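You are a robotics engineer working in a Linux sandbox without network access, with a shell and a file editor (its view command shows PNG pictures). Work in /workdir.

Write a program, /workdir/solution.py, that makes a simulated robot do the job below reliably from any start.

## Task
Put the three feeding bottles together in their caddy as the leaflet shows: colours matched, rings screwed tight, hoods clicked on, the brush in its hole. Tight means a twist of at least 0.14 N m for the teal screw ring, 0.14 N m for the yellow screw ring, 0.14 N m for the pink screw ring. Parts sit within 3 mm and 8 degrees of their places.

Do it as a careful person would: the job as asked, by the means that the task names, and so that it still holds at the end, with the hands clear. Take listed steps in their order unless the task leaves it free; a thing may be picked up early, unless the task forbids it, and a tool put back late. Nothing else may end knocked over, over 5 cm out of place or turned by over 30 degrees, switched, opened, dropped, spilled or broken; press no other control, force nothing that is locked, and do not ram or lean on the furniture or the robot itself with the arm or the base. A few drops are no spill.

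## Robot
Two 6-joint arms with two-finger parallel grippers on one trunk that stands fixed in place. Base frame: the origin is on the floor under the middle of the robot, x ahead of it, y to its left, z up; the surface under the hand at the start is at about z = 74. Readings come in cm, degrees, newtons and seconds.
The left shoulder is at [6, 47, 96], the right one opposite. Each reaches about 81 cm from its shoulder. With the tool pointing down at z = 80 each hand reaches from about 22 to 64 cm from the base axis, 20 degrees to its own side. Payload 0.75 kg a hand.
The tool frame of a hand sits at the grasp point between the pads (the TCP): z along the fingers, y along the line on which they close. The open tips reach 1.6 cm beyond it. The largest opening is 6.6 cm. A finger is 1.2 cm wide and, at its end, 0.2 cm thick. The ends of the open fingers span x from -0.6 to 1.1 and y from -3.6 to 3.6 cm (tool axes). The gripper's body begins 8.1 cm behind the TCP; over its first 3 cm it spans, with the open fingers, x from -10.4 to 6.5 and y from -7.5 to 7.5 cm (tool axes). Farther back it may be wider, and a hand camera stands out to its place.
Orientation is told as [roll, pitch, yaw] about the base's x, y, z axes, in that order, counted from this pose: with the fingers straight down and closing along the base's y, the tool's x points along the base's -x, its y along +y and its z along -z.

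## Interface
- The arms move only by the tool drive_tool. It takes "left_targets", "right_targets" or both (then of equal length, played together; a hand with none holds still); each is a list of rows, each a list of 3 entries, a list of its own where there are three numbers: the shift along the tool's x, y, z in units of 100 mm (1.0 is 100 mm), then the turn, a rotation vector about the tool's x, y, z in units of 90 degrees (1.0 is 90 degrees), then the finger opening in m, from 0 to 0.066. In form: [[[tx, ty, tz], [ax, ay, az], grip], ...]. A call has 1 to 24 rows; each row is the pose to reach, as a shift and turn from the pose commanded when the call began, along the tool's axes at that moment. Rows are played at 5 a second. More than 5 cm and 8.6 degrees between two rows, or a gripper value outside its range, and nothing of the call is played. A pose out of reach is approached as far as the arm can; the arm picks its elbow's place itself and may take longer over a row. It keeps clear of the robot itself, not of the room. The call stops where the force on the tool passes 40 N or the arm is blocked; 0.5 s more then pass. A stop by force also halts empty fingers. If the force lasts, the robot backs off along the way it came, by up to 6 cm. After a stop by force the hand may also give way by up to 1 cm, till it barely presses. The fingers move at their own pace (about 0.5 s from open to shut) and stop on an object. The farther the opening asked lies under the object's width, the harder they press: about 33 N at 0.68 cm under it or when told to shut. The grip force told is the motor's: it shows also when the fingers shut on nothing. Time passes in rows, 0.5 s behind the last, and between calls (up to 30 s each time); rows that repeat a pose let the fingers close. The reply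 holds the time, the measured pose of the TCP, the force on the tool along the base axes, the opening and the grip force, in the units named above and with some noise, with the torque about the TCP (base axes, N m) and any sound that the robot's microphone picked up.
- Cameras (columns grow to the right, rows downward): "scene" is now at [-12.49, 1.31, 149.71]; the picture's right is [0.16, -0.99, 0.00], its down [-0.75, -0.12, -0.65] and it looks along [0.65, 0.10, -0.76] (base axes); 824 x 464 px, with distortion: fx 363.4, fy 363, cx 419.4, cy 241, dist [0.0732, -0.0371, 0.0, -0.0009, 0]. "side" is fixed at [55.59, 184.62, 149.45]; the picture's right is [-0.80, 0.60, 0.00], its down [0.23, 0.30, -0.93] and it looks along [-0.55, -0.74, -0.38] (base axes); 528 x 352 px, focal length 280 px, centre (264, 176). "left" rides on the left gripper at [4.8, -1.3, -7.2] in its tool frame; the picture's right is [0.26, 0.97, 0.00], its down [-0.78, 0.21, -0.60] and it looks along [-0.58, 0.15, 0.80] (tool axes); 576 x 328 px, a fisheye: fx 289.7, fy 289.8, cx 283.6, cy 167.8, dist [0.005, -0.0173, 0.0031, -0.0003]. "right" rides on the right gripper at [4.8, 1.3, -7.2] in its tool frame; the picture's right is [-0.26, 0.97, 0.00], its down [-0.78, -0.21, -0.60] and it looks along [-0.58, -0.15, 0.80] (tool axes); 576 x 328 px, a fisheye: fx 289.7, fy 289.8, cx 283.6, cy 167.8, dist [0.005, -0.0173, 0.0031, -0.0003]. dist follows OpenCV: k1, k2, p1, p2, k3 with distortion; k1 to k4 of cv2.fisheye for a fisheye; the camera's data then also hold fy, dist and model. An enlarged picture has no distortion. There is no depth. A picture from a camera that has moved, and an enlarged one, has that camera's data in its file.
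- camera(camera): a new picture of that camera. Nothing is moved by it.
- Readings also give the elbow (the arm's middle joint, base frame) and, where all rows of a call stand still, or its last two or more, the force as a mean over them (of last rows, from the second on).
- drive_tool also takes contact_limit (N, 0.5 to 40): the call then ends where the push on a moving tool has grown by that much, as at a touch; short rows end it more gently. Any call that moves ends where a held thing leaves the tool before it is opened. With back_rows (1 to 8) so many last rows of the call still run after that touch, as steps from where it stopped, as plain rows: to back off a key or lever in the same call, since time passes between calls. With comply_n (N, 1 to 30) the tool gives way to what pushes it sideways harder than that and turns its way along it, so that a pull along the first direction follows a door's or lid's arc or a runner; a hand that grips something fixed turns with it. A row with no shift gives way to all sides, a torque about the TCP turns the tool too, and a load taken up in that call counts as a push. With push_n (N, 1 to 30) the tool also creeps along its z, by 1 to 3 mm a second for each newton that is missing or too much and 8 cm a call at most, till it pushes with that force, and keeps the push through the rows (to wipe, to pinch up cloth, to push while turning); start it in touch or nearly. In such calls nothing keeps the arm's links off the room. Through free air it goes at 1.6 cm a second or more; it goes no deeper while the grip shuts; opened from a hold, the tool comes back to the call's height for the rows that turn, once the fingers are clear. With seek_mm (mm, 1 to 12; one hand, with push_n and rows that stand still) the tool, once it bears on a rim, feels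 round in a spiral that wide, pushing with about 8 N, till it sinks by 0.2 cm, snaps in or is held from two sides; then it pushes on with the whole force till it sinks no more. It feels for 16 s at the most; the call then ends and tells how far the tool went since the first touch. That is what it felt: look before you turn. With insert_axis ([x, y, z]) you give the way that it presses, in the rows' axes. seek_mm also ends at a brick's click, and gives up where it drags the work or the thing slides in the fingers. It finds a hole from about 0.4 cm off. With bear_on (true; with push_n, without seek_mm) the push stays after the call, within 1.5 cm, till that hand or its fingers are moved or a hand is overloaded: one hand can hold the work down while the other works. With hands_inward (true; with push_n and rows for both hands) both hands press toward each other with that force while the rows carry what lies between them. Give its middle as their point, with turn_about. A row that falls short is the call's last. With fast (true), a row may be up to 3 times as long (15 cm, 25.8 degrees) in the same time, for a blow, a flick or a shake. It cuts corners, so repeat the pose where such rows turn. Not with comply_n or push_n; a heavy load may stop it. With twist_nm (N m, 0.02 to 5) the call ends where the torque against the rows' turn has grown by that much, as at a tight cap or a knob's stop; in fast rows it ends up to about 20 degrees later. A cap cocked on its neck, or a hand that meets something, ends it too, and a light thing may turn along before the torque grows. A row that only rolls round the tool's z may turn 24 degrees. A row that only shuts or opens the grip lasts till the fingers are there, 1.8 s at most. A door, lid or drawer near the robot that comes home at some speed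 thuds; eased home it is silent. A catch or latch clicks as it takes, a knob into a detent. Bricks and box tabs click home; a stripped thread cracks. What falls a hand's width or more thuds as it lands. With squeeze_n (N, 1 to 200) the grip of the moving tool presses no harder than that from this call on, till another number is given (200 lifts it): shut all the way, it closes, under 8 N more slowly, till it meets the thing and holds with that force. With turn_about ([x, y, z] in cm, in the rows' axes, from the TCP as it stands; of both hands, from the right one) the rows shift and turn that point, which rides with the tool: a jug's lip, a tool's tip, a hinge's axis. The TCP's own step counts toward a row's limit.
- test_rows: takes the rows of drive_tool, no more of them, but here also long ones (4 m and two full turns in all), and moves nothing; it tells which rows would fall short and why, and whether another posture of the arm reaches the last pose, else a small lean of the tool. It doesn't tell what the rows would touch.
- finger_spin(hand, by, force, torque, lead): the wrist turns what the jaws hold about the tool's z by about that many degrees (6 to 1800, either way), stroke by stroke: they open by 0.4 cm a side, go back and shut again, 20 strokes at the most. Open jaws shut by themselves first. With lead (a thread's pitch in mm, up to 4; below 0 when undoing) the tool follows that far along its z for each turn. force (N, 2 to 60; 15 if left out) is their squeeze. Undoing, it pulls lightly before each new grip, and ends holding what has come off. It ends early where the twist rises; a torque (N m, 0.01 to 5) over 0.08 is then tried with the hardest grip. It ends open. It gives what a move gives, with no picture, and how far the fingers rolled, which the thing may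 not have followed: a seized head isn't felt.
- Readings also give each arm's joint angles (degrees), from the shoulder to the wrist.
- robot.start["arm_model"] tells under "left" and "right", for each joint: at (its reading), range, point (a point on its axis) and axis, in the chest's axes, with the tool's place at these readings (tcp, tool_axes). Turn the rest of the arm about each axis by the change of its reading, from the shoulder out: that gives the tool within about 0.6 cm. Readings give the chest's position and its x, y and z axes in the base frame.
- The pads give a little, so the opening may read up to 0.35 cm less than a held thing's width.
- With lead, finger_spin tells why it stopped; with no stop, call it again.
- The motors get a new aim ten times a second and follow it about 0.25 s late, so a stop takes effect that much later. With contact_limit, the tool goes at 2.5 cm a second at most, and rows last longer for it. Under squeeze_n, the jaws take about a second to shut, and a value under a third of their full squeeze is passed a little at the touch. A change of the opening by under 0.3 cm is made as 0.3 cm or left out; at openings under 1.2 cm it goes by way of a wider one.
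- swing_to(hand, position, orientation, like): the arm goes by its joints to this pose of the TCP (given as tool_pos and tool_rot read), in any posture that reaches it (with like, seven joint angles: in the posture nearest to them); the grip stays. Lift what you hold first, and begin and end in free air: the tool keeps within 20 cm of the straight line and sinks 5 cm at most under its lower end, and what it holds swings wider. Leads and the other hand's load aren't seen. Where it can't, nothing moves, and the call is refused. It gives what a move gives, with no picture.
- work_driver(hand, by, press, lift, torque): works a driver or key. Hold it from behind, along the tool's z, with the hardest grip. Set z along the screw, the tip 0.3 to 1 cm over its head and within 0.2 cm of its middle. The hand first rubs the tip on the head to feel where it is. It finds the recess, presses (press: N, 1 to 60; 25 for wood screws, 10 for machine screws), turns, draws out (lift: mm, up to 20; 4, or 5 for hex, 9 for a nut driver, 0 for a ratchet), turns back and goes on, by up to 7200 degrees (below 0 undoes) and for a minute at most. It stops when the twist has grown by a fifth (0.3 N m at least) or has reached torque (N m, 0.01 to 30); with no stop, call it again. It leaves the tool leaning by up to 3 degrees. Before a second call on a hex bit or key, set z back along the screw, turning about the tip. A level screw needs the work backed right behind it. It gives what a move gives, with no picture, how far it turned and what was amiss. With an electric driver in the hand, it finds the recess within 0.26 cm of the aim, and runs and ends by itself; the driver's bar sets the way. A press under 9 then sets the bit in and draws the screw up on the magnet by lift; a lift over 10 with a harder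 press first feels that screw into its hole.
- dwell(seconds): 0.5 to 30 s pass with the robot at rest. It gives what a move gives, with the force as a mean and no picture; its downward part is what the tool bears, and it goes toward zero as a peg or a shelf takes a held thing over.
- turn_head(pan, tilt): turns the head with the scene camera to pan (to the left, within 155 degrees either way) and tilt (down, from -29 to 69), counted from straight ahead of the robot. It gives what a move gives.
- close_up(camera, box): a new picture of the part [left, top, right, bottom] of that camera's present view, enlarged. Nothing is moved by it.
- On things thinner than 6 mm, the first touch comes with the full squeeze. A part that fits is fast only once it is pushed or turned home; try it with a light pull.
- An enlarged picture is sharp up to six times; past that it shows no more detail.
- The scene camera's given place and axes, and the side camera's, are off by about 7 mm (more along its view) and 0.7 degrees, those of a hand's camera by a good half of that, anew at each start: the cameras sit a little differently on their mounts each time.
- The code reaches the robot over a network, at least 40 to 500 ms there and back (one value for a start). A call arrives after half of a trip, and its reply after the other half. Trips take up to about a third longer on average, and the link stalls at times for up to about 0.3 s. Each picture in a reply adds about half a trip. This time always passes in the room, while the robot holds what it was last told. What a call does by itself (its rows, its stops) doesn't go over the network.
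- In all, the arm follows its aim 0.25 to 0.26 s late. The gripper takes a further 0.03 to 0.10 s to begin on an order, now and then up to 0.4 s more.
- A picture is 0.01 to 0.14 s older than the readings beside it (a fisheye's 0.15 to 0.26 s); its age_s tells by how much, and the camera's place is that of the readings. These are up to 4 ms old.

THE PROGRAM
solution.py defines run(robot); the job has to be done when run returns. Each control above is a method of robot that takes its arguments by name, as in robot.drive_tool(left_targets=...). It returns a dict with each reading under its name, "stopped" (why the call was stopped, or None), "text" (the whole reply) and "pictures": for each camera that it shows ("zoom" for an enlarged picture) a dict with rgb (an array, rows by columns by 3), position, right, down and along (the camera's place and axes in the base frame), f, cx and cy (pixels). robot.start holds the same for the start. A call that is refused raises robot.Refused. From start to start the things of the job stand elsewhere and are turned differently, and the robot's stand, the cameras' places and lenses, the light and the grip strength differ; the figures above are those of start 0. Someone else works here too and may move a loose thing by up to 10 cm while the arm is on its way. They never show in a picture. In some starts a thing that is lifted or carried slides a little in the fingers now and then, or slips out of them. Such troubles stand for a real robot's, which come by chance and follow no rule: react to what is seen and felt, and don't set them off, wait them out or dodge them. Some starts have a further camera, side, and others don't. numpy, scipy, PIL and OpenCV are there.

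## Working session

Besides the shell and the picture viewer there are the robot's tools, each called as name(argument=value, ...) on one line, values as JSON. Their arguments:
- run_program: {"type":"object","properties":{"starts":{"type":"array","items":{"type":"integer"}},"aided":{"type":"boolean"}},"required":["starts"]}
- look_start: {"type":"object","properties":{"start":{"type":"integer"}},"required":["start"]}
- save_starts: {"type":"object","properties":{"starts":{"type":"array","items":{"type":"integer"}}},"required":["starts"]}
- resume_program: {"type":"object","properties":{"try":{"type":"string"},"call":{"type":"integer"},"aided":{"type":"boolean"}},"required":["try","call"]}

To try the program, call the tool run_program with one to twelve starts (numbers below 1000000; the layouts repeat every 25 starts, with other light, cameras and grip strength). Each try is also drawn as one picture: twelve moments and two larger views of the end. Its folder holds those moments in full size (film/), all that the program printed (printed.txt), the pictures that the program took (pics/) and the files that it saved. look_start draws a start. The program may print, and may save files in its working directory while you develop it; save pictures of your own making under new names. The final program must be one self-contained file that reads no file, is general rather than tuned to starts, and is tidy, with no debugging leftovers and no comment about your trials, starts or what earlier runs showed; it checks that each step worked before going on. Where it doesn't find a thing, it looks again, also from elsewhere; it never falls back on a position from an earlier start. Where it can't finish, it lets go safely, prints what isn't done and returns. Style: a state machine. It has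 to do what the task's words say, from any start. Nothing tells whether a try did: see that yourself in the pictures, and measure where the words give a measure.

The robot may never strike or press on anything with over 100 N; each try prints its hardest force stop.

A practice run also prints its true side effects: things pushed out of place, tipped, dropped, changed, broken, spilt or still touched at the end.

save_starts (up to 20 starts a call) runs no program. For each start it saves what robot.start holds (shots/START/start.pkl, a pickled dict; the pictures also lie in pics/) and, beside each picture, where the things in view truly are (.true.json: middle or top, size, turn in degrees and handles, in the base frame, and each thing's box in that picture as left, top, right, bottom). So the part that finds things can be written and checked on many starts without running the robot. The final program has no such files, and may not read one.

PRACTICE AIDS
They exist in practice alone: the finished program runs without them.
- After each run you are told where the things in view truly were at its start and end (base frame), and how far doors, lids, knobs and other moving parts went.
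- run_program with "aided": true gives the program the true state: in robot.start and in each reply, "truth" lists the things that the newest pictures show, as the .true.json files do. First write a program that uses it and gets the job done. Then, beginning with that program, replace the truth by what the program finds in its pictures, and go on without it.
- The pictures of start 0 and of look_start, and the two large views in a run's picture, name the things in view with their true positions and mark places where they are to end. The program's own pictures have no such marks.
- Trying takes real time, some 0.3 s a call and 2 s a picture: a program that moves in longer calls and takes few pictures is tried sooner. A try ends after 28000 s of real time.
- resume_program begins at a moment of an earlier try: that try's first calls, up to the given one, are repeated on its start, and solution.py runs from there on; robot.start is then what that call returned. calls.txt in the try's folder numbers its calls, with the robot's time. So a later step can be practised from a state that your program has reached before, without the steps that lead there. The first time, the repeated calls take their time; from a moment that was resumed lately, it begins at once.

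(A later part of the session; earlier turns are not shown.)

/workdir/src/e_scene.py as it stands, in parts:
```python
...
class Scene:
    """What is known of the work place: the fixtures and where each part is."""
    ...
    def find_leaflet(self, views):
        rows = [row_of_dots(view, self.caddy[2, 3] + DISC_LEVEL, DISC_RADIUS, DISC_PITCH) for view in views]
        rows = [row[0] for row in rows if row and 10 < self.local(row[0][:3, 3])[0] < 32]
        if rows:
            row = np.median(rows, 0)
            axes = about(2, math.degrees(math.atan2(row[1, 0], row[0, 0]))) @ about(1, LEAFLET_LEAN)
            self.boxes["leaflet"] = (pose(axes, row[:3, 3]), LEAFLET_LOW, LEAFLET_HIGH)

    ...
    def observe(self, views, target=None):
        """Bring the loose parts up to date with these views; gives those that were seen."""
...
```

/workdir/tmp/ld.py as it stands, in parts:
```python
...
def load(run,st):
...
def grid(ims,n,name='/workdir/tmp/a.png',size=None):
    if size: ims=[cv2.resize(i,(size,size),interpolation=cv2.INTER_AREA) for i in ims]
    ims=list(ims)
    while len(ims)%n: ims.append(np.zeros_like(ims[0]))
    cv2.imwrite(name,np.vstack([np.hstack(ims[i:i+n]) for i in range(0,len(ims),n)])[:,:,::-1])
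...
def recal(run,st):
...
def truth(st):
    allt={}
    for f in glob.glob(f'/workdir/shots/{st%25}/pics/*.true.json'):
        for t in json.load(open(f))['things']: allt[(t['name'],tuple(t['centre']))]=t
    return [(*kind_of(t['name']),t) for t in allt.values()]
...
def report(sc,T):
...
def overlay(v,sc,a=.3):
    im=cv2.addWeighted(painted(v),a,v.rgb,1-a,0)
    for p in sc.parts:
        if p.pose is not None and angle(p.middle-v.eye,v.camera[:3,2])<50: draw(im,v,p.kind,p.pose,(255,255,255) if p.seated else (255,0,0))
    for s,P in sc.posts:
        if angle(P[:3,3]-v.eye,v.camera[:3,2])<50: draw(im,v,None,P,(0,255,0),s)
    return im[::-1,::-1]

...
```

```bash
cd /workdir; cat src/e_scene.py; cat src/x_gather.py; cat tmp/ld.py
```

```text
# ---------------------------------------------------------------- the scene

# The caddy is fixed to a mat that carries three pegs and the brush's stand (in the caddy's axes).
MAT_LOW, MAT_HIGH = np.array([-22.2, -38.3, -4.0]), np.array([10.9, 33.6, -3.0])
PEG = Shape([(0, 0), (1.05, 0), (1.05, 5.5), (0, 5.5)])
BRUSH_STAND = Shape([(0.65, 0), (1.2, 0), (1.2, 2), (0.65, 2)])
POSTS = [(PEG, (-16.0, 20.25)), (PEG, (-5.5, 20.25)), (PEG, (5.0, 20.25)), (BRUSH_STAND, (-15.0, -14.8))]
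# The leaflet leans back; its axes start at the middle one of the three discs printed on it.
DISC_LEVEL, DISC_RADIUS, DISC_PITCH, LEAFLET_LEAN = 0.9, 1.6, 5.15, 30
LEAFLET_LOW, LEAFLET_HIGH = np.array([0, -12.9, -5.8]), np.array([12, 29.5, 24.2])


class Part:
    def __init__(self, kind, paint):
        self.kind, self.paint = kind, paint
        self.pose = None
        self.seated = False

    def __str__(self):
        return f"{self.paint} {self.kind}"

    @property
    def middle(self):
        return middle_of(self.kind, self.pose)


class Scene:
    """What is known of the work place: the fixtures and where each part is."""

    def __init__(self, caddy):
        self.caddy = caddy
        self.table, self.mat = caddy[2, 3] + MAT_LOW[2], caddy[2, 3] + MAT_HIGH[2]
        self.parts = [Part(kind, paint) for kind, paints in PAINTS.items() for paint in paints]
        self.boxes = {"caddy": (caddy, CADDY_LOW, CADDY_HIGH), "mat": (caddy, MAT_LOW, MAT_HIGH)}
        self.posts = [(shape, caddy @ pose(position=[*place, MAT_HIGH[2]])) for shape, place in POSTS]

    def local(self, point):
        return (point - self.caddy[:3, 3]) @ self.caddy[:3, :3]

    def spot(self, x, y, z=MAT_HIGH[2]):
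        return self.caddy[:3, 3] + self.caddy[:3, :3] @ [x, y, z]

    def floor_at(self, point):
        local = self.local(point)[:2]
        return self.mat if np.all((local > MAT_LOW[:2]) & (local < MAT_HIGH[:2])) else self.table

    def find_leaflet(self, views):
        rows = [row_of_dots(view, self.caddy[2, 3] + DISC_LEVEL, DISC_RADIUS, DISC_PITCH) for view in views]
        rows = [row[0] for row in rows if row and 10 < self.local(row[0][:3, 3])[0] < 32]
        if rows:
            row = np.median(rows, 0)
            axes = about(2, math.degrees(math.atan2(row[1, 0], row[0, 0]))) @ about(1, LEAFLET_LEAN)
            self.boxes["leaflet"] = (pose(axes, row[:3, 3]), LEAFLET_LOW, LEAFLET_HIGH)

    # -- room

    def solids(self, without=()):
        return ([post for post in self.posts if post[0] not in without]
                + [(BODIES[part.kind], part.pose) for part in self.parts
                   if part.pose is not None and part not in without])

    def clearance(self, points, without=(), cap=4.0):
        """The distance of points from everything known, up to a cap."""
        flat = points.reshape(-1, 3)
        least = np.minimum(flat[:, 2] - self.table, cap)
        for name, (place, low, high) in self.boxes.items():
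            if name not in without:
                beyond = abs(apply(inverse(place), flat) - (low + high) / 2) - (high - low) / 2
                near = np.maximum(np.maximum(beyond[:, 0], beyond[:, 1]), beyond[:, 2]) < cap
                beyond = beyond[near]
                least[near] = np.minimum(least[near], norm(np.maximum(beyond, 0)) + np.minimum(beyond.max(1), 0))
        x, y, z = flat.T.copy()
        for shape, place in self.solids(without):
            centre, reach = apply(place, shape.centre[None])[0], shape.radius + cap
            near = np.flatnonzero(z < centre[2] + reach)
            near = near[(x[near] - centre[0]) ** 2 + (y[near] - centre[1]) ** 2 < reach ** 2]
            if len(near):
                least[near] = np.minimum(least[near], shape.distance(apply(inverse(place), flat[near])))
        return least.reshape(points.shape[:-1])

    def hidden(self, eye, rays, depths, without=()):
        """Which rays meet something known before their depth."""
        blocked = np.zeros(len(rays), bool)
        for shape, place in self.solids(without):
            miss, depth = passing(shape, place, eye, rays, 0.1)
            blocked |= (miss < 0.1) & (depth < depths)
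        for name, (place, low, high) in self.boxes.items():
            way = rays @ place[:3, :3] + 1e-9
            crossings = (np.array([low, high])[:, None] - apply(inverse(place), eye[None])) / way
            enters, leaves = crossings.min(0).max(1), crossings.max(0).min(1)
            blocked |= (enters < leaves) & (enters > 0) & (enters < depths) & (name not in without)
        return blocked

    def can_rest(self, kind, place):
        """Whether a part at this pose touches something and sinks into nothing."""
        skin = apply(place, SKINS[kind])
        hollow = ["caddy"] if kind in ("bottle", "brush") else []
        return self.clearance(skin).min() < 0.7 and self.clearance(skin, hollow).min() > -0.9

    # -- finding the parts

    def agreement(self, kind, place, views, masks, without=()):
        """How well a placed part covers its colour (0 to 1), and how many views' worth of it is in sight."""
        shape, centre = PAINTED[kind], middle_of(kind, place)
        spots = np.stack(np.meshgrid(*[np.linspace(-1, 1, 30) * (shape.radius + 0.6)] * 2, [0]), -1).reshape(-1, 3)
        hits = total = sight = 0.0
        for view, mask in zip(views, masks):
            points = centre + spots @ frame_on(centre - view.eye).T
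            if not view.inside(view.pixels(points)).any():
                continue
            miss, depth = passing(shape, place, view.eye, unit(points - view.eye))
            points, miss, depth = points[miss < 0.5], miss[miss < 0.5], depth[miss < 0.5]
            pixels, within = view.pixels(points), miss < 0
            painted = view.shows(mask, pixels)
            plain = view.shows(view.readable if kind == "ring" else ~view.blind, pixels)
            if (plain & within).any():
                plain &= (painted & within) | ~self.hidden(view.eye, unit(points - view.eye), depth, without)
                hits += np.sum(painted & within) / within.sum()
                total += np.sum(plain & (within | painted)) / within.sum()
                sight += np.sum(plain & within) / within.sum()
        return hits / max(total, 0.05), sight

    def unexplained(self, view, paint, without=()):
        """The pixels of a colour that no known part accounts for."""
        mask = view.masks[paint]
        pixels = np.argwhere(mask[1::3, 1::3])
        taken = np.zeros(mask[1::3, 1::3].shape, np.uint8)
        for part in self.parts:
            if part.paint == paint and part.pose is not None and part not in without and len(pixels):
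                shape = SOLID_BOTTLE if part.kind == "bottle" else BODIES[part.kind]
                under = passing(shape, part.pose, view.eye, view.rays(3 * pixels[:, ::-1] + 1), 0.2)[0] < 0.15
                taken[tuple(pixels[under].T)] = 1
        taken = cv2.dilate(cv2.resize(taken, mask.shape[::-1], interpolation=cv2.INTER_NEAREST), np.ones((5, 5)))
        return mask & (taken == 0)

    def patches(self, views, masks):
        """The thickest points of coloured patches over the work place, thickest first: (view number, pixel)."""
        found = []
        for number, (view, mask) in enumerate(zip(views, masks)):
            whole = filled(mask).astype(np.uint8)
            thickness = cv2.distanceTransform(whole, cv2.DIST_L2, 3)
            count, labels, stats, _ = cv2.connectedComponentsWithStats(whole)
            for label in np.flatnonzero(stats[1:, 4] > 60) + 1:
                pixel = np.unravel_index(np.argmax(thickness * (labels == label)), mask.shape)
                place = view.on_level(pixel[::-1], self.table + 3)
                scale, local = norm(place - view.eye) / view.lens["f"], self.local(place)
                if (stats[label, 4] * scale ** 2 > 2.4 and thickness[pixel] * scale > 0.3
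                        and MAT_LOW[0] - 7 < local[0] < 38 and abs(local[1]) < 66):
                    found.append((-thickness[pixel] * scale, number, pixel[::-1]))
        return [(number, np.array(pixel, float)) for _, number, pixel in sorted(found)]

    def guesses(self, kinds, view, mask, pixel):
        """Placed parts whose outline fits the patch at a pixel of one view: (kind, pose)."""
        floor = self.floor_at(view.on_level(pixel, self.table + 2.5))
        eyes, rays = edge_rays([view], [mask], view.on_level(pixel, floor + 2), 4 + 3 * ("vent" in kinds), 100)
        fits = {}
        for kind in kinds if len(rays) > 15 else ():
            shape = PAINTED[kind]
            for tilt in RESTS[kind]:
                for azimuth in range(0, 360, 45) if tilt % 180 else [0]:
                    start = resting(kind, [0, 0, floor], tilt, azimuth)
                    thick = apply(start, np.array([[0, 0, 6.2 if kind == "vent" else shape.centre[2]]]))[0]
                    if kind == "bottle":
                        thick -= shape.width * unit(np.cross(start[:3, 2], np.cross(view.rays(pixel), start[:3, 2])))
                    start = shifted(start, view.on_level(pixel, thick[2]) - thick)
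                    place, share = fit_shape(shape, start, eyes, rays, (1.2, 0.8, 0.5, 0.3, 0.2, 0.12),
                                             (3, 3, 0.25, 6, 6, 30))
                    fits.setdefault((kind, tilt), []).append((share, kind, place))
        fits = [max(same, key=lambda fit: fit[0]) for same in fits.values()]
        best = max([fit[0] for fit in fits], default=0)
        return [fit[1:] for fit in fits if fit[0] > max(0.25, 0.7 * best)]

    def judged(self, kind, place, views, masks, **options):
        """A pose fitted to all the views, and its merit; None where it does not hold up."""
        place, share = refined(kind, place, views, masks, **options)
        cover, sight = self.agreement(kind, place, views, masks)
        place = right_way_round(kind, place, views)
        if cover < 0.64 or sight < 0.5 or not self.can_rest(kind, place):
            return None
        return cover + 0.3 * share - 0.04 / sight + 0.03 * (place[2, 2] > 0.85), kind, place

    def candidates(self, paint, views, former):
        """Placed parts that would explain the patches of a colour, best first: (merit, kind, pose)."""
        masks = [self.unexplained(view, paint) for view in views]
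        kinds = [kind for kind in PAINTS if paint in PAINTS[kind]]
        found = [self.judged(kind, place, views, masks, spread=(1, 1, 0.3, 6, 6, 6)) for kind, place in former]
        tried = []
        for number, pixel in self.patches(views, masks):
            view = views[number]
            spot, ray = view.on_level(pixel, self.table + 3), view.rays(pixel)
            settled = any(fit and fit[0] > 1.05 and norm(np.cross(middle_of(*fit[1:]) - view.eye, ray)) < 3.2
                          for fit in found[len(former):])
            if not settled and sum(norm(spot - old) < 2.5 for old in tried) < 3:
                tried.append(spot)
                found += [self.judged(kind, place, views, masks, spread=(3, 3, 0.6, 10, 10, 10))
                          for kind, place in self.guesses(kinds, view, masks[number], pixel)]
        return sorted(filter(None, found), key=lambda fit: -fit[0])

    def search(self, paint, views, former, out_of_sight):
        """Give the patches of a colour to the parts that are lost or out of sight; gives the parts found."""
        free = [part for part in self.parts if part.paint == paint and (part.pose is None or part in out_of_sight)]
        known = [(part.kind, former[part]) for part in free if part in former]
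        found, spots = [], []
        for merit, kind, place in self.candidates(paint, views, known) if free else ():
            spot = middle_of(kind, place)

            def remoteness(part):
                if part in former:
                    return norm(middle_of(kind, former[part]) - spot)
                return 15 if part.pose is None else 20 + norm(part.middle - spot)

            if all(norm(spot - other) > 3.2 for other in spots):
                spots.append(spot)
                owners = [part for part in free if part.kind == kind and part not in found
                          and (part.pose is None or merit > 0.95)]
                if owners:
                    found.append(min(owners, key=remoteness))
                    found[-1].pose = place
        return found

    def observe(self, views, target=None):
        """Bring the loose parts up to date with these views; gives those that were seen."""
        seen, out_of_sight, former = [], [], {}
        for part in self.parts:
            if part.pose is not None and not part.seated:
                masks = [self.unexplained(view, part.paint, [part]) for view in views]
                cover, sight = self.agreement(part.kind, part.pose, views, masks, [part])
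                if sight < 0.5:
                    out_of_sight.append(part)
                elif cover > 0.8 and part is not target:
                    seen.append(part)
                else:
                    former[part] = part.pose
        for part in former:
            part.pose = None
        paints = dict.fromkeys(part.paint for part in self.parts)
        while paints:
            found = [part for paint in paints for part in self.search(paint, views, former, out_of_sight)]
            seen, out_of_sight = seen + found, [part for part in out_of_sight if part not in found]
            paints = dict.fromkeys(part.paint for part in self.parts if part.pose is None and found)
        return seen

import pickle, time
def calibration_poses(arm, caddy, count):
    """Poses that show the caddy and differ as much as they can in their joint angles."""
    middle = apply(caddy, np.array([[-1, -2.0, 0]]))[0]
    tools = np.array([looking_at(arm, middle, distance, -arm.side * azimuth, tilt, roll)
                      for distance in (27, 33, 40) for azimuth in range(-10, 100, 15)
                      for tilt in (10, 20, 30, 40, 50) for roll in (-135, -90, -45, 0, 45, 90, 135)])
    low = apply(tools, np.array([[0, 0, 2], [6.5, 0, -7], [-12, 0, -11], [0, 8, -8], [0, -8, -8]]))
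    tools = tools[(arm.ease(tools) > 0.5) & (low[..., 2].min(1) > caddy[2, 3] + 13)
                  & (low[..., 0].max(1) < caddy[0, 3] + 6)]
    q = arm.joints_for(tools)[0] / [20, 15, 25, 35, 25, 90]
    chosen = [int(np.argmin(norm(q - arm.q / [20, 15, 25, 35, 25, 90])))]
    while len(chosen) < count:
        chosen.append(int(np.argmax(norm(q[:, None] - q[chosen]).min(1))))
    order = [chosen.pop(0)]
    while chosen:
        order.append(chosen.pop(int(np.argmin(norm((q[chosen] - q[order[-1]]) * [20, 15, 25, 35, 25, 90])))))
    return tools[order]

def run(robot):
    arms=[Arm(robot,h) for h in HANDS]; out={'views':[]}
    def go(arm,T):
        q,sp=arm.joints_for(T)
        if arm.ease(T)<0: print('unreach',arm.name,T[:3,3].round(1),arm.ease(T).round(1)); return False
        arm.follow(arm.joint_path(arm.q,q)); return True
    def park(a): return pose(pointing(0,0),[28,47*a.side,110])
    def keep(tag,v): out['views'].append(dict(tag=tag,hand=v.arm.name,rgb=v.rgb,lens=v.lens,q=v.q,gap=v.gap,qs=[a.q.copy() for a in arms],gaps=[a.gap for a in arms]))
    for a in arms: a.swing(park(a))
    caddy=pose(np.eye(3),[53,0,78]); S=[]
    for a in arms:
        s=a.side;n=0
        todo=[looking_at(a,np.array([53,0,78.]),42,-40*s,25,30*s)]
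        while todo:
            T=todo.pop(0);go(a,T)
            v=photograph(a,apply(caddy,CADDY_CORNERS),40 if n<2 else 12); keep('cal',v)
            f=sight_caddy(v,78)
            if f is None: print('no caddy',a.name,T[:3,3].round()); continue
            S.append((v,f[0],f[1]));n+=1
            c=v.camera@inverse(f[0])
            if len(S)==1: caddy=pose(about(2,np.degrees(np.arctan2(c[1,0],c[0,0]))),[c[0,3],c[1,3],78])
            caddy[2,3]=78
            caddy,m=calibrate(arms,S,caddy)
            if n==1: todo=list(calibration_poses(a,caddy,12))
        go(a,park(a))
    print(caddy[:3,3].round(2),np.degrees(np.arctan2(caddy[1,0],caddy[0,0])),m.round(1),[a.calibration.round(2) for a in arms])
    out['cal']=[a.calibration for a in arms];out['caddy']=caddy
    L,R=arms
    def side(a,eye,az,targets):
        axes=pointing(az,72);T=pose(axes,np.array(eye)-axes@a.mount[:3,3])
        if not go(a,shifted(T,[0,0,16])): return
        a.follow(a.line(T,2));a.settle(T)
        for n,c,r in targets: keep(dict(name=n,centre=c),photograph(a,ball(c,r),2))
        a.follow(a.line(shifted(T,[0,0,16]),2))
    if 'head pan, tilt' in robot.start:
        side(L,[30,56,79.5],-62,[('bottle',[40.5,35.3,80.4],6.5),('neck',[40.5,35.3,84.4],3.3),('teat',[33.8,34.8,77],3)])
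        side(L,[41,57,79.5],-50,[('vent',[56,38.3,77.7],4.5),('venttop',[56,38.3,80],2.6)])
        go(L,park(L))
        side(R,[31,-52,78.5],30,[('hood',[49.4,-41.9,76.1],3.5)])
        side(R,[30,-40,78.5],88,[('ring',[28.1,-20.2,76.3],3.3),('brush',[33.5,-13,80.9],6.5),('brushlow',[33.5,-13,78],3.5)])
        go(R,park(R))
    for a in arms:
        for tx,ty in ((38,35),(62,32),(40,5),(62,8)):
            c=np.array([tx,ty*a.side,75.]);az=np.degrees(np.arctan2(c[1]-47*a.side,c[0]-6))
            for tilt in (15,25,35):
                T=looking_at(a,c,46,az,tilt)
                if a.ease(T)>0: break
            if go(a,T): keep('survey',photograph(a,ball(c,22)))
        for op in (0,3,6.6):
            a.grip(op);keep('own',photograph(a,apply(a.tool,ball([0,0,0],4.5))))
        go(a,park(a))
    pickle.dump(out,open('log.pkl','wb'))
import sys,pickle;sys.path.insert(0,'/workdir')
import glob
src=''.join(open(f).read() for f in sorted(glob.glob('/workdir/src/[a-w]_*.py')))
exec(compile(src,'lib','exec'))
np.set_printoptions(linewidth=200,suppress=True,precision=2)
class Rb: pass
def load(run,st):
    d=pickle.load(open(f'/workdir/runs/{run}_start{st}/log.pkl','rb'))
    r=Rb();r.start=pickle.load(open(f'/workdir/shots/{st%25}/start.pkl','rb'))
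    arms={h:Arm(r,h) for h in HANDS}
    for h,c in zip(HANDS,d['cal']): arms[h].calibration=c if len(c)>15 else np.insert(c,9,[0,0])
    V=[]
    for e in d['views']:
        v=View.__new__(View);v.arm=arms[e['hand']];v.rgb=e['rgb'];v.lens=e['lens'];v.q=e['q'];v.gap=e['gap'];v.tag=e['tag'];v.e=e;v.outlines={};v.update();V.append(v)
    return d,arms,V
def grid(ims,n,name='/workdir/tmp/a.png',size=None):
    if size: ims=[cv2.resize(i,(size,size),interpolation=cv2.INTER_AREA) for i in ims]
    ims=list(ims)
    while len(ims)%n: ims.append(np.zeros_like(ims[0]))
    cv2.imwrite(name,np.vstack([np.hstack(ims[i:i+n]) for i in range(0,len(ims),n)])[:,:,::-1])
def poly(im,uv,col,closed=False): cv2.polylines(im,[np.round(uv*16).astype(np.int32)],closed,col,1,cv2.LINE_AA,4)
def rectify(v,T,e1,e2,r1,r2,s=30,off=np.zeros(3),gamma=.55,step=2):
    a=np.arange(r1[0],r1[1],1/s);b=np.arange(r2[1],r2[0],-1/s)
    P=off+a[None,:,None]*np.array(e1)+b[:,None,None]*np.array(e2)
    uv=v.pixels(apply(T,P.reshape(-1,3))).reshape(len(b),len(a),2).astype(np.float32)
    im=cv2.remap(v.rgb,uv[...,0],uv[...,1],cv2.INTER_CUBIC)
    im=(255*(im/255.)**gamma).astype(np.uint8);o=im.copy()
    for x in np.arange(np.ceil(r1[0]/step)*step,r1[1],step):
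        u=int(round((x-r1[0])*s));cv2.line(o,(u,0),(u,len(b)),(255,0,0),1);cv2.putText(im,f'{x:g}',(u+2,12),0,.4,(0,0,255))
    for y in np.arange(np.ceil(r2[0]/step)*step,r2[1],step):
        u=int(round((r2[1]-y)*s));cv2.line(o,(0,u),(len(a),u),(255,0,0),1);cv2.putText(im,f'{y:g}',(2,u-2),0,.4,(0,0,255))
    return cv2.addWeighted(im,.7,o,.3,0)

def recal(run,st):
    import os
    d,arms,V=load(run,st);fn=f'/workdir/tmp/r_{run}_{st}.pkl'
    if os.path.exists(fn): cal,caddy=pickle.load(open(fn,'rb'))
    else:
        S=[(v,*f[:2]) for v in V if v.tag in('cal','survey') for f in [sight_caddy(v,78)] if f]
        caddy,m=calibrate(list(arms.values()),S,d['caddy']);cal=[a.calibration for a in arms.values()]
        print(caddy[:3,3],np.degrees(np.arctan2(caddy[1,0],caddy[0,0])),m.round(1),*cal,sep='\n')
        pickle.dump((cal,caddy),open(fn,'wb'))
    for a,c in zip(arms.values(),cal): a.calibration=c
    for v in V: v.update()
    for a in arms.values(): a.white=np.median([white_of(v,inverse(caddy)@v.camera) for v in V if v.arm is a and v.tag=='cal'][:3],0)
    return caddy,arms,V
import json
KN={'feeding bottle':'bottle','vent tube':'vent','bottle teat':'teat','screw ring':'ring','teat hood':'hood','teat brush':'brush'}
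def kind_of(name):
    w=name.split();c=w[0] if w[0] in COLOURS else None
    k=KN[' '.join(w[1:] if c else w)];return k,c or {'vent':'purple','teat':'tan','brush':'orange'}[k]
def truth(st):
    allt={}
    for f in glob.glob(f'/workdir/shots/{st%25}/pics/*.true.json'):
        for t in json.load(open(f))['things']: allt[(t['name'],tuple(t['centre']))]=t
    return [(*kind_of(t['name']),t) for t in allt.values()]
COL=dict(teal=(0,255,200),yellow=(255,255,0),pink=(255,60,160),purple=(150,0,255),tan=(170,100,40),orange=(255,80,0),blue=(30,60,110))
def painted(v):
    im=(v.rgb*.4).astype(np.uint8)
    for p,m in v.masks.items(): im[m]=COL[p]
    im[v.blind]=(im[v.blind]*.5+(40,0,0)).astype(np.uint8);return im
def draw(im,v,kind,P,col=(255,0,0),shape=None):
    sh=shape or PAINTED[kind];uv=v.pixels(apply(P,ball(sh.centre,sh.radius*1.1)));lo=np.clip(uv.min(0),0,575).astype(int);hi=np.clip(uv.max(0),0,575).astype(int)
    if (hi-lo).min()<3: return im
    st=max(1,int((hi-lo).max()/130));g=np.stack(np.meshgrid(np.arange(lo[0],hi[0],st),np.arange(lo[1],hi[1],st)),-1)
    d=passing(sh,P,v.eye,v.rays(g.reshape(-1,2)))[0].reshape(g.shape[:2]).astype(np.float32)
    if st>1: d=cv2.warpAffine(d,np.array([[st,0,0],[0,st,0.]]),((d.shape[1]-1)*st+1,(d.shape[0]-1)*st+1))
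    cs,_=cv2.findContours((d<0).astype(np.uint8),cv2.RETR_LIST,cv2.CHAIN_APPROX_NONE);cv2.drawContours(im,cs,-1,col,1,offset=tuple(int(x) for x in lo));return im
def report(sc,T):
    out=[]
    for p in sc.parts:
        if p.pose is None: out.append(f'{p}: LOST');continue
        c=[t for k,cc,t in T if k==p.kind and cc==p.paint]
        if not c: out.append(f'{p}: no truth {p.middle}');continue
        t=min(c,key=lambda t:norm(t['centre']-cen(p)))
        out.append(f"{p}: {cen(p)-t['centre']} {angle(p.pose[:3,2],UP):.0f}/{t['tilt']}")
    print('; '.join(out))
def overlay(v,sc,a=.3):
    im=cv2.addWeighted(painted(v),a,v.rgb,1-a,0)
    for p in sc.parts:
        if p.pose is not None and angle(p.middle-v.eye,v.camera[:3,2])<50: draw(im,v,p.kind,p.pose,(255,255,255) if p.seated else (255,0,0))
    for s,P in sc.posts:
        if angle(P[:3,3]-v.eye,v.camera[:3,2])<50: draw(im,v,None,P,(0,255,0),s)
    return im[::-1,::-1]

def cen(p): return apply(p.pose,BODIES[p.kind].centre[None])[0]
```

```bash
cd /workdir; cat tmp/t9.py; cat tmp/tr.py; cat src/x_base.py; ls runs; ls start0/pics; python3 -c "
import json;d=json.load(open('shots/0/pics/'+[f for f in __import__('os').listdir('shots/0/pics') if 'scene.true' in f][0]));print(d.keys());[print(t) for t in d['things']]"
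```

```text
from ld import *
import time
oc=Scene.candidates
def cand(self,paint,views,f):
    r=oc(self,paint,views,f)
    if paint in sys.argv: print(paint,[(round(s,2),k,middle_of(k,p).round().tolist(),int(angle(p[:3,2],UP))) for s,k,p in r])
    return r
Scene.candidates=cand
for run,st in (('007',0),('007',13),('007',23),('006',9)):
    caddy,arms,V=recal(run,st);T=truth(st)
    sc=Scene(caddy);S=[v for v in V if v.tag=='survey'];t0=time.time()
    sc.find_leaflet(S)
    sc.observe(S);print(round(time.time()-t0,1));report(sc,T)
import json,glob
for i in range(25):
    allt={}
    for f in glob.glob(f'shots/{i}/pics/*.true.json'):
        for t in json.load(open(f))['things']:
            allt[(t['name'],tuple(t['centre']))]=t
    print('---',i,len(allt))
    line=[]
    for k in sorted(allt,key=lambda k:(k[0].split()[-1],k[0])):
        t=allt[k]
        nm=k[0].replace('feeding bottle','B').replace('screw ring','R').replace('teat hood','H').replace('bottle teat','T').replace('vent tube','V').replace('teat brush','Br').replace('yellow ','y').replace('teal ','t').replace('pink ','p')
        line.append(f"{nm}({t['centre'][0]:.0f},{t['centre'][1]:.0f},{t['centre'][2]:.1f}"+(f" t{t['tilt']} y{t['yaw']:.0f}" if t['tilt'] else '')+")")
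    print(' '.join(line))
import numpy as np, cv2, pickle, time
from scipy.spatial.transform import Rotation as Rot
R0=np.diag([-1.,1,-1])
def rpy2R(r): return Rot.from_euler('xyz',r,degrees=True).as_matrix()@R0
def R2rpy(R): return Rot.from_matrix(R@R0).as_euler('xyz',degrees=True)
def ori(az,tilt,roll=0,lean=0):
    return Rot.from_euler('z',az,degrees=True).as_matrix()@Rot.from_euler('y',-tilt,degrees=True).as_matrix()@Rot.from_euler('x',lean,degrees=True).as_matrix()@R0@Rot.from_euler('z',roll,degrees=True).as_matrix()
J=[0,1,3,4,5,6]
def fk(m,q):
    R=np.eye(3);t=np.zeros(3);ax=[];pt=[]
    for j,a in zip(J,q):
        w=np.array(m['axis'][j]);w/=np.linalg.norm(w);p=np.array(m['point'][j])+[0,0,96]
        ax.append(R@w);pt.append(R@p+t)
        Q=Rot.from_rotvec(w*np.radians(a-m['at'][j])).as_matrix()
        t=t+R@(p-Q@p);R=R@Q
    return R@(np.array(m['tcp'])+[0,0,96])+t,R@np.array(m['tool_axes']).T,np.array(ax),np.array(pt)
def ik(m,p,R,q):
    q=np.array(q,float)
    for i in range(8):
        p1,R1,ax,pt=fk(m,q)
        Jm=np.r_[np.cross(ax,p1-pt).T,ax.T]
        q+=np.degrees(np.linalg.solve(Jm,np.r_[p-p1,Rot.from_matrix(R@R1.T).as_rotvec()]))
    return q
003_start0
004_start0
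004_start15
004_start6
005_start6
006_start0
006_start9
007_start0
007_start13
007_start23
000_left.json
000_left.png
000_right.json
000_right.png
000_scene.json
000_scene.png
000_side.json
000_side.png
dict_keys(['time_s', 'things'])
{'name': 'teal feeding bottle', 'centre': [40.5, 35.3, 80.4], 'size': [5.4, 5.4, 10.8], 'yaw': 12.0, 'tilt': 0, 'foot_top_z': [75.0, 85.8], 'box': [303, 224, 332, 267]}
{'name': 'vent tube', 'centre': [32.1, 26.1, 76.3], 'size': [4.0, 4.0, 7.5], 'yaw': -54.0, 'tilt': 75, 'foot_top_z': [73.4, 79.2], 'box': [340, 278, 357, 302]}
{'name': 'bottle teat', 'centre': [27.5, 2.9, 77.0], 'size': [4.0, 4.0, 4.0], 'yaw': 100.0, 'tilt': 0, 'foot_top_z': [75.0, 79.0], 'box': [432, 311, 449, 329]}
{'name': 'yellow feeding bottle', 'centre': [57.8, 29.1, 80.4], 'size': [5.4, 5.4, 10.8], 'yaw': -167.0, 'tilt': 0, 'foot_top_z': [75.0, 85.8], 'box': [349, 181, 372, 221]}
{'name': 'vent tube', 'centre': [56.0, 38.3, 77.7], 'size': [4.0, 4.0, 7.5], 'yaw': -57.0, 'tilt': 0, 'foot_top_z': [74.0, 81.5], 'box': [318, 196, 333, 219]}
{'name': 'bottle teat', 'centre': [33.8, 34.8, 77.0], 'size': [4.0, 4.0, 4.0], 'yaw': -97.0, 'tilt': 0, 'foot_top_z': [75.0, 79.0], 'box': [306, 270, 322, 287]}
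{'name': 'pink feeding bottle', 'centre': [46.3, 20.1, 80.4], 'size': [5.4, 5.4, 10.8], 'yaw': 60.0, 'tilt': 0, 'foot_top_z': [75.0, 85.8], 'box': [371, 215, 395, 257]}
{'name': 'vent tube', 'centre': [59.6, 8.9, 75.7], 'size': [4.0, 4.0, 7.5], 'yaw': 51.0, 'tilt': 84, 'foot_top_z': [72.8, 78.7], 'box': [425, 205, 444, 226]}
{'name': 'bottle teat', 'centre': [39.0, -1.7, 77.0], 'size': [4.0, 4.0, 4.0], 'yaw': 107.0, 'tilt': 0, 'foot_top_z': [75.0, 79.0], 'box': [457, 271, 473, 289]}
{'name': 'teat brush', 'centre': [33.5, -13.0, 80.9], 'size': [2.0, 2.0, 11.8], 'yaw': -90.0, 'tilt': 0, 'foot_top_z': [75.0, 86.8], 'box': [510, 277, 526, 306]}
{'name': 'teal screw ring', 'centre': [49.7, -21.0, 76.3], 'size': [5.2, 5.2, 2.7], 'yaw': 115.0, 'tilt': 0, 'foot_top_z': [75.0, 77.7], 'box': [534, 245, 557, 266]}
{'name': 'teal teat hood', 'centre': [42.5, -31.8, 77.1], 'size': [5.1, 5.1, 4.2], 'yaw': -55.0, 'tilt': 0, 'foot_top_z': [75.0, 79.2], 'box': [581, 271, 610, 296]}
{'name': 'yellow screw ring', 'centre': [28.1, -20.2, 76.3], 'size': [5.2, 5.2, 2.7], 'yaw': 105.0, 'tilt': 0, 'foot_top_z': [75.0, 77.7], 'box': [534, 320, 561, 346]}
{'name': 'yellow teat hood', 'centre': [49.4, -41.9, 76.1], 'size': [5.1, 5.1, 4.2], 'yaw': 116.0, 'tilt': 0, 'foot_top_z': [74.0, 78.2], 'box': [619, 256, 647, 281]}
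{'name': 'pink screw ring', 'centre': [39.6, -23.1, 76.3], 'size': [5.2, 5.2, 2.7], 'yaw': -112.0, 'tilt': 0, 'foot_top_z': [75.0, 77.7], 'box': [545, 278, 569, 302]}
{'name': 'pink teat hood', 'centre': [56.7, -32.9, 77.1], 'size': [5.1, 5.1, 4.2], 'yaw': 59.0, 'tilt': 0, 'foot_top_z': [75.0, 79.2], 'box': [581, 233, 604, 251]}
```

View /workdir/start0/pics/000_scene.png

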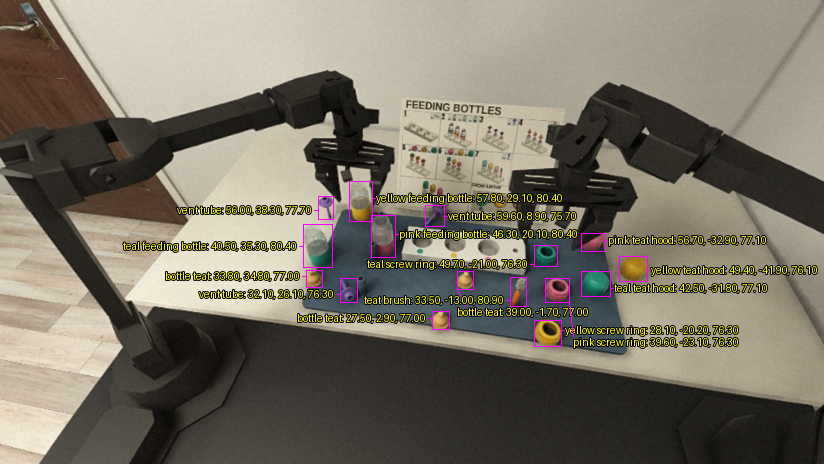

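```bash
cd /workdir; python3 tmp/tr.py; python3 -c "
import pickle;d=pickle.load(open('shots/0/start.pkl','rb'));print(d['arm_model']['left'])"
```

```text
--- 0 16
pB(46,20,80.4) tB(40,35,80.4) yB(58,29,80.4) Br(34,-13,80.9) pH(57,-33,77.1) tH(42,-32,77.1) yH(49,-42,76.1) pR(40,-23,76.3) tR(50,-21,76.3) yR(28,-20,76.3) T(28,3,77.0) T(34,35,77.0) T(39,-2,77.0) V(32,26,76.3 t75 y-54) V(56,38,77.7) V(60,9,75.7 t84 y51)
--- 1 16
pB(45,45,79.4) tB(50,29,80.4) yB(61,40,80.4) Br(44,-8,80.9) pH(62,-31,77.1) tH(46,-33,76.7 t15 y94) yH(43,-18,77.1) pR(36,9,76.1 t19 y-36) tR(62,-16,76.3) yR(38,-9,76.3) T(38,1,77.0) T(50,-4,77.0) T(46,6,77.0) V(44,37,76.3 t76 y117) V(36,36,75.8 t66 y118) V(68,25,76.3 t76 y-24)
--- 2 16
pB(35,22,80.4) tB(36,31,79.4) yB(73,25,76.6 t90 y88) Br(38,-23,80.9) pH(59,-45,77.1) tH(44,-26,77.1) yH(37,-39,77.1) pR(50,-43,76.3) tR(57,-34,76.3) yR(31,-24,76.2 t22 y87) T(37,6,77.0) T(30,-13,76.5 t20 y-106) T(37,-6,77.0) V(45,-8,76.3 t76 y-10) V(44,29,77.7) V(61,-10,76.3 t76 y-176)
--- 3 16
pB(38,35,80.4) tB(50,44,79.4) yB(67,49,76.6 t90 y-179) Br(44,-8,80.9) pH(73,-31,76.1) tH(38,-33,76.7 t14 y162) yH(38,-23,77.1) pR(53,-36,75.3) tR(69,-10,76.3) yR(46,-24,76.3) T(49,10,77.0) T(35,14,76.5 t20 y66) T(57,-17,77.0) V(50,-0,76.3 t75 y-174) V(40,43,77.7) V(60,41,77.7)
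--- 4 16
pB(32,30,80.4) tB(46,38,80.4) yB(74,30,76.6 t90 y-95) Br(38,-8,80.9) pH(65,-21,76.9 t23 y170) tH(39,-34,76.1) yH(49,-31,77.1) pR(40,-2,76.3) tR(66,-29,75.9 t14 y172) yR(34,-14,76.3) T(30,-1,76.6 t22 y108) T(43,13,77.0) T(33,-21,77.0) V(37,43,77.7) V(46,31,76.3 t76 y-84) V(63,14,76.3 t76 y151)
--- 5 16
pB(42,8,80.4) tB(51,19,80.4) yB(72,36,76.7 t90 y-67) Br(38,-18,80.9) pH(68,-37,76.1) tH(41,-45,76.1) yH(29,-11,76.5 t16 y68) pR(55,-45,75.3) tR(56,-26,76.3) yR(39,-34,76.3) T(41,-0,77.0) T(46,-34,77.0) T(32,-26,77.0) V(31,1,75.7 t85 y100) V(30,23,77.7) V(58,31,75.8 t66 y-21)
--- 6 16
pB(56,41,79.4) tB(48,31,80.4) yB(61,30,80.4) Br(38,-13,80.9) pH(59,-25,77.1) tH(32,-36,76.7 t16 y-67) yH(46,-39,76.1) pR(41,-23,76.3) tR(64,-17,76.3) yR(31,-22,76.1 t19 y164) T(34,6,77.0) T(43,19,77.0) T(35,-3,77.0) V(36,19,76.3 t76 y-120) V(44,7,76.3 t76 y100) V(63,11,76.3 t76 y164)
--- 7 16
pB(37,45,76.6 t90 y175) tB(53,40,79.4) yB(67,30,79.4) Br(38,-13,80.9) pH(62,-34,77.1) tH(39,-41,76.1) yH(47,-42,76.1) pR(33,-16,76.3) tR(60,-22,76.3) yR(34,-30,76.3) T(38,-5,77.0) T(30,3,76.6 t22 y48) T(47,-31,77.0) V(38,28,76.3 t76 y149) V(32,14,76.3 t76 y170) V(55,21,76.3 t76 y-148)
--- 8 16
pB(33,35,80.4) tB(43,38,79.4) yB(72,26,76.6 t90 y-90) Br(38,-13,80.9) pH(67,-28,76.6 t12 y3) tH(30,-26,76.8 t19 y-71) yH(44,-33,77.1) pR(32,-34,76.3) tR(57,-23,76.3) yR(31,2,76.1 t19 y-38) T(42,24,77.0) T(44,-10,77.0) T(44,9,77.0) V(30,12,75.7 t65 y126) V(44,0,76.3 t76 y175) V(66,33,77.7)
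--- 9 16
pB(35,44,76.6 t90 y-3) tB(49,38,79.4) yB(62,24,80.4) Br(38,-13,80.9) pH(63,-35,77.1) tH(52,-34,77.1) yH(43,-41,76.1) pR(36,-7,76.3) tR(63,-7,76.3) yR(34,-40,75.3) T(43,12,77.0) T(30,25,76.6 t23 y-90) T(44,-2,77.0) V(40,4,76.3 t76 y165) V(44,30,76.3 t76 y131) V(68,33,77.7)
--- 10 16
pB(33,33,80.4) tB(43,20,80.4) yB(58,45,76.7 t90 y-4) Br(38,-13,80.9) pH(57,-28,77.1) tH(45,-40,76.1) yH(29,-22,76.6 t16 y-44) pR(55,-40,75.3) tR(66,-33,75.9 t14 y-135) yR(35,-40,75.3) T(44,-10,77.0) T(39,-26,77.0) T(30,14,76.6 t21 y16) V(33,-6,75.7 t85 y-86) V(49,38,77.7) V(62,-1,76.3 t76 y35)
--- 11 16
pB(45,41,79.4) tB(54,45,76.7 t90 y-175) yB(67,28,80.4) Br(44,-13,80.9) pH(69,-19,77.1) tH(46,-30,77.1) yH(36,-37,76.6 t13 y158) pR(37,-14,76.3) tR(72,-35,75.3) yR(50,-39,75.3) T(43,32,77.0) T(54,-19,77.0) T(47,-1,77.0) V(36,29,77.7) V(46,13,76.3 t76 y-169) V(68,15,76.3 t76 y-25)
--- 12 16
pB(38,4,80.4) tB(50,29,80.4) yB(62,26,80.4) Br(38,-13,80.9) pH(68,-32,76.1) tH(42,-42,76.1) yH(40,-34,77.1) pR(57,-40,75.3) tR(63,-24,76.3) yR(38,-18,76.3) T(42,14,77.0) T(30,2,76.6 t21 y-67) T(38,30,77.0) V(35,36,77.7) V(34,20,76.3 t76 y52) V(64,4,75.8 t66 y-98)
--- 13 16
pB(46,19,80.4) tB(48,30,79.4) yB(64,25,80.4) Br(44,-23,80.9) pH(68,-24,77.1) tH(35,-17,76.8 t19 y-113) yH(39,-49,76.6 t13 y-100) pR(52,-39,76.3) tR(69,-43,76.3) yR(43,-36,76.3) T(48,10,77.0) T(47,-8,77.0) T(37,-9,77.0) V(36,27,77.7) V(36,4,75.7 t85 y-149) V(63,15,76.3 t76 y77)
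--- 14 16
pB(34,39,80.4) tB(48,49,79.4) yB(72,40,76.7 t90 y-91) Br(38,-3,80.9) pH(68,-17,76.1) tH(56,-30,76.1) yH(43,-14,77.1) pR(46,-32,75.3) tR(60,-19,76.3) yR(32,-19,76.3) T(30,30,76.6 t25 y151) T(50,38,77.0) T(30,-1,76.5 t20 y106) V(44,24,76.3 t76 y165) V(30,23,77.7) V(61,30,76.3 t76 y142)
--- 15 16
pB(40,10,80.4) tB(32,34,80.4) yB(59,27,80.4) Br(38,-13,80.9) pH(59,-36,77.1) tH(36,-36,77.1) yH(37,-25,77.1) pR(31,-14,76.1 t19 y-93) tR(63,-5,76.3) yR(40,-5,76.3) T(33,23,77.0) T(47,-25,77.0) T(30,-2,76.5 t19 y-15) V(41,22,76.3 t76 y-35) V(42,38,77.7) V(68,30,77.7)
--- 16 16
pB(34,10,80.4) tB(58,45,76.6 t90 y177) yB(74,33,76.6 t90 y94) Br(38,-13,80.9) pH(65,-37,76.6 t13 y-171) tH(38,-38,76.7 t15 y128) yH(52,-33,77.1) pR(46,-20,76.3) tR(68,-27,75.3) yR(32,-10,76.3) T(32,1,77.0) T(39,-24,77.0) T(34,19,77.0) V(42,15,76.3 t76 y177) V(43,38,77.7) V(57,24,76.3 t76 y-179)
--- 17 16
pB(39,34,80.4) tB(42,43,79.4) yB(60,38,80.4) Br(38,-8,80.9) pH(67,-23,76.1) tH(36,-37,76.1) yH(50,-30,77.1) pR(48,-18,76.3) tR(59,-29,76.3) yR(37,15,76.3) T(30,37,76.7 t26 y98) T(33,-9,77.0) T(35,0,77.0) V(31,29,77.7) V(47,32,76.3 t75 y-113) V(56,29,76.3 t75 y176)
--- 18 16
pB(34,-10,80.4) tB(45,31,79.4) yB(61,24,80.4) Br(38,-23,80.9) pH(64,-47,76.7 t15 y24) tH(48,-51,76.1) yH(48,-42,77.1) pR(41,-47,76.1 t19 y-4) tR(62,-33,76.3) yR(34,-36,76.3) T(34,0,77.0) T(30,7,76.5 t19 y44) T(30,-25,76.6 t22 y-115) V(44,-2,76.3 t76 y167) V(44,12,76.3 t76 y180) V(62,5,76.1 t78 y77)
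--- 19 16
pB(50,40,80.4) tB(39,49,79.4) yB(58,41,80.4) Br(38,-3,80.9) pH(63,-6,77.1) tH(38,-24,77.1) yH(64,-29,76.1) pR(44,-5,76.3) tR(68,-17,75.3) yR(49,-21,76.3) T(39,18,77.0) T(30,42,76.6 t25 y-104) T(40,2,77.0) V(36,34,76.3 t75 y160) V(49,48,77.7) V(65,40,77.7)
--- 20 16
pB(33,17,80.4) tB(61,40,79.4) yB(73,29,76.6 t90 y86) Br(38,-13,80.9) pH(58,-38,76.7 t15 y-40) tH(32,-38,76.6 t13 y-125) yH(38,-8,77.1) pR(37,6,76.3) tR(53,-23,76.3) yR(38,-21,76.3) T(50,37,76.6 t22 y-99) T(30,-2,76.5 t19 y-75) T(45,-20,77.0) V(34,39,77.7) V(32,30,75.7 t85 y-119) V(63,-2,76.3 t76 y-170)
--- 21 16
pB(35,39,80.4) tB(45,34,80.4) yB(58,49,76.6 t90 y-177) Br(38,-8,80.9) pH(65,-22,76.9 t23 y-119) tH(60,-36,76.1) yH(30,-28,76.6 t16 y37) pR(50,-17,76.3) tR(62,-10,76.3) yR(49,-34,75.3) T(42,21,77.0) T(30,8,76.7 t29 y-78) T(33,26,77.0) V(46,45,77.7) V(42,11,76.3 t76 y93) V(66,30,77.7)
--- 22 16
pB(37,34,79.4) tB(49,29,80.4) yB(73,26,76.6 t90 y-86) Br(38,-18,80.9) pH(63,-24,77.1) tH(34,-34,77.1) yH(52,-37,77.1) pR(44,-30,76.3) tR(67,-40,75.9 t12 y24) yR(42,-47,75.3) T(38,8,77.0) T(40,23,77.0) T(51,19,77.0) V(31,7,77.7) V(39,16,76.3 t76 y-67) V(62,-6,76.3 t76 y-4)
--- 23 16
pB(57,50,79.4) tB(53,41,80.4) yB(67,45,80.4) Br(44,-3,80.9) pH(68,-23,77.1) tH(54,-23,77.1) yH(43,-12,77.1) pR(51,-11,76.3) tR(66,-12,76.3) yR(46,-31,75.3) T(44,41,77.0) T(35,24,76.7 t26 y-5) T(47,5,77.0) V(36,34,75.8 t66 y157) V(38,46,75.3 t76 y43) V(64,36,76.3 t76 y71)
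--- 24 16
pB(32,26,80.4) tB(45,33,80.4) yB(63,6,80.4) Br(38,-13,80.9) pH(53,-34,77.1) tH(49,-21,77.1) yH(38,-40,76.1) pR(50,-42,75.3) tR(58,-23,76.3) yR(44,-14,76.3) T(32,15,77.0) T(33,-7,77.0) T(30,1,76.5 t18 y-33) V(41,40,77.7) V(41,-6,76.3 t76 y136) V(66,28,77.7)
{'at': [41.02, 9.0, 0.0, 85.45, 0.11, 86.38, 40.84], 'range': [[-175.0, 175.0], [-104.0, 70.0], [0.0, 0.0], [2.0, 178.0], [-175.0, 175.0], [-105.0, 126.0], [-175.0, 175.0]], 'point': [[6.0, 47.0, -4.8], [6.0, 47.0, 0.0], [6.0, 47.0, 0.0], [13.98, 40.06, 28.7], [29.02, 26.97, 27.15], [36.54, 20.43, 26.37], [36.42, 20.51, 15.9]], 'axis': [[0.0, 0.0, -1.0], [0.6563, 0.7545, 0.0], [0.0, 0.0, 0.0], [0.6563, 0.7545, 0.0], [-0.7522, 0.6544, 0.0775], [0.6562, 0.7546, -0.002], [0.0122, -0.0079, 0.9999]], 'slides': [False, False, False, False, False, False, False], 'tcp': [36.31, 20.59, 6.4], 'tool_axes': [[-0.9999, 0.0022, 0.0114], [0.0023, 1.0, 0.0079], [-0.0114, 0.0079, -0.9999]]}
```

```bash
cd /workdir; ls runs/007_start0 runs/007_start0/pics | head -30; head -20 runs/007_start0/calls.txt; tail -3 runs/007_start0/calls.txt; cat runs/007_start0/pics/$(ls runs/007_start0/pics | grep json | head -1); df -h /workdir | tail -1
```

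```text
runs/007_start0:
calls.txt
film
film.png
log.pkl
pics
printed.txt
solution.py

runs/007_start0/pics:
000_left.json
000_left.png
000_right.json
000_right.png
000_scene.json
000_scene.png
000_side.json
000_side.png
005_zoom.json
005_zoom.png
007_zoom.json
007_zoom.png
009_zoom.json
009_zoom.png
012_zoom.json
012_zoom.png
014_zoom.json
014_zoom.png
017_zoom.json
017_zoom.png
1 1.6 s swing_to
2 3.6 s swing_to
3 7.8 s drive_tool
4 7.9 s close_up
5 10.2 s drive_tool
6 10.3 s close_up
7 12.7 s drive_tool
8 12.8 s close_up
9 15.9 s drive_tool
10 16.0 s close_up
11 20.0 s drive_tool
12 20.1 s close_up
13 24.0 s drive_tool
14 24.1 s close_up
15 28.2 s drive_tool
16 28.3 s close_up
17 28.6 s close_up
18 34.2 s drive_tool
19 36.4 s drive_tool
20 36.5 s close_up
122 234.4 s drive_tool
123 234.5 s close_up
124 238.8 s drive_tool
{"position": [31.57, 19.26, 109.71], "right": [-0.2535, 0.9672, 0.0128], "down": [0.7829, 0.1973, 0.5899], "along": [0.5681, 0.1596, -0.8073], "f": 289.7, "cx": 283.6, "cy": 167.8, "fy": 289.8, "dist": [0.005, -0.0173, 0.0031, -0.0003], "model": "fisheye", "age_s": 0.181}/dev/vda        252G  2.2G   79G   3% /
```

```bash
cd /workdir/tmp; export OMP_NUM_THREADS=1 OPENBLAS_NUM_THREADS=1; cat > t10.py <<'E'
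from ld import *
caddy,arms,V=recal('006',9);T=truth(9)
sc=Scene(caddy);S=[v for v in V if v.tag=='survey']
sc.find_leaflet(S)
sc.observe(S);report(sc,T)
grid([overlay(v,sc) for v in S[:4]],2)
E
python3 t10.py
```

```text
teal bottle: [-0.03  0.    0.05] 0/0; yellow bottle: [ 0.02 -0.04 -0.05] 1/0; pink bottle: LOST; purple vent: [-0.01 -0.01  0.03] 0/0; purple vent: [-0.13  0.09 -0.07] 73/76; purple vent: [-0.24 -0.03 -0.01] 75/76; tan teat: [ 0.34 -0.01 -0.46] 14/23; tan teat: [-0.19 -0.08 -0.03] 1/0; tan teat: [-0.19 -0.09 -0.07] 1/0; teal ring: [-0.22 -0.05  0.09] 3/0; yellow ring: [-0.26 -0.05  0.07] 6/0; pink ring: [-0.19 -0.02  0.05] 5/0; teal hood: [-0.24 -0.01  0.01] 1/0; yellow hood: [-0.18 -0.04 -0.07] 3/0; pink hood: [-0.26 -0.13  0.01] 2/0; orange brush: [-0.25 -0.09 -0.19] 0/0
```

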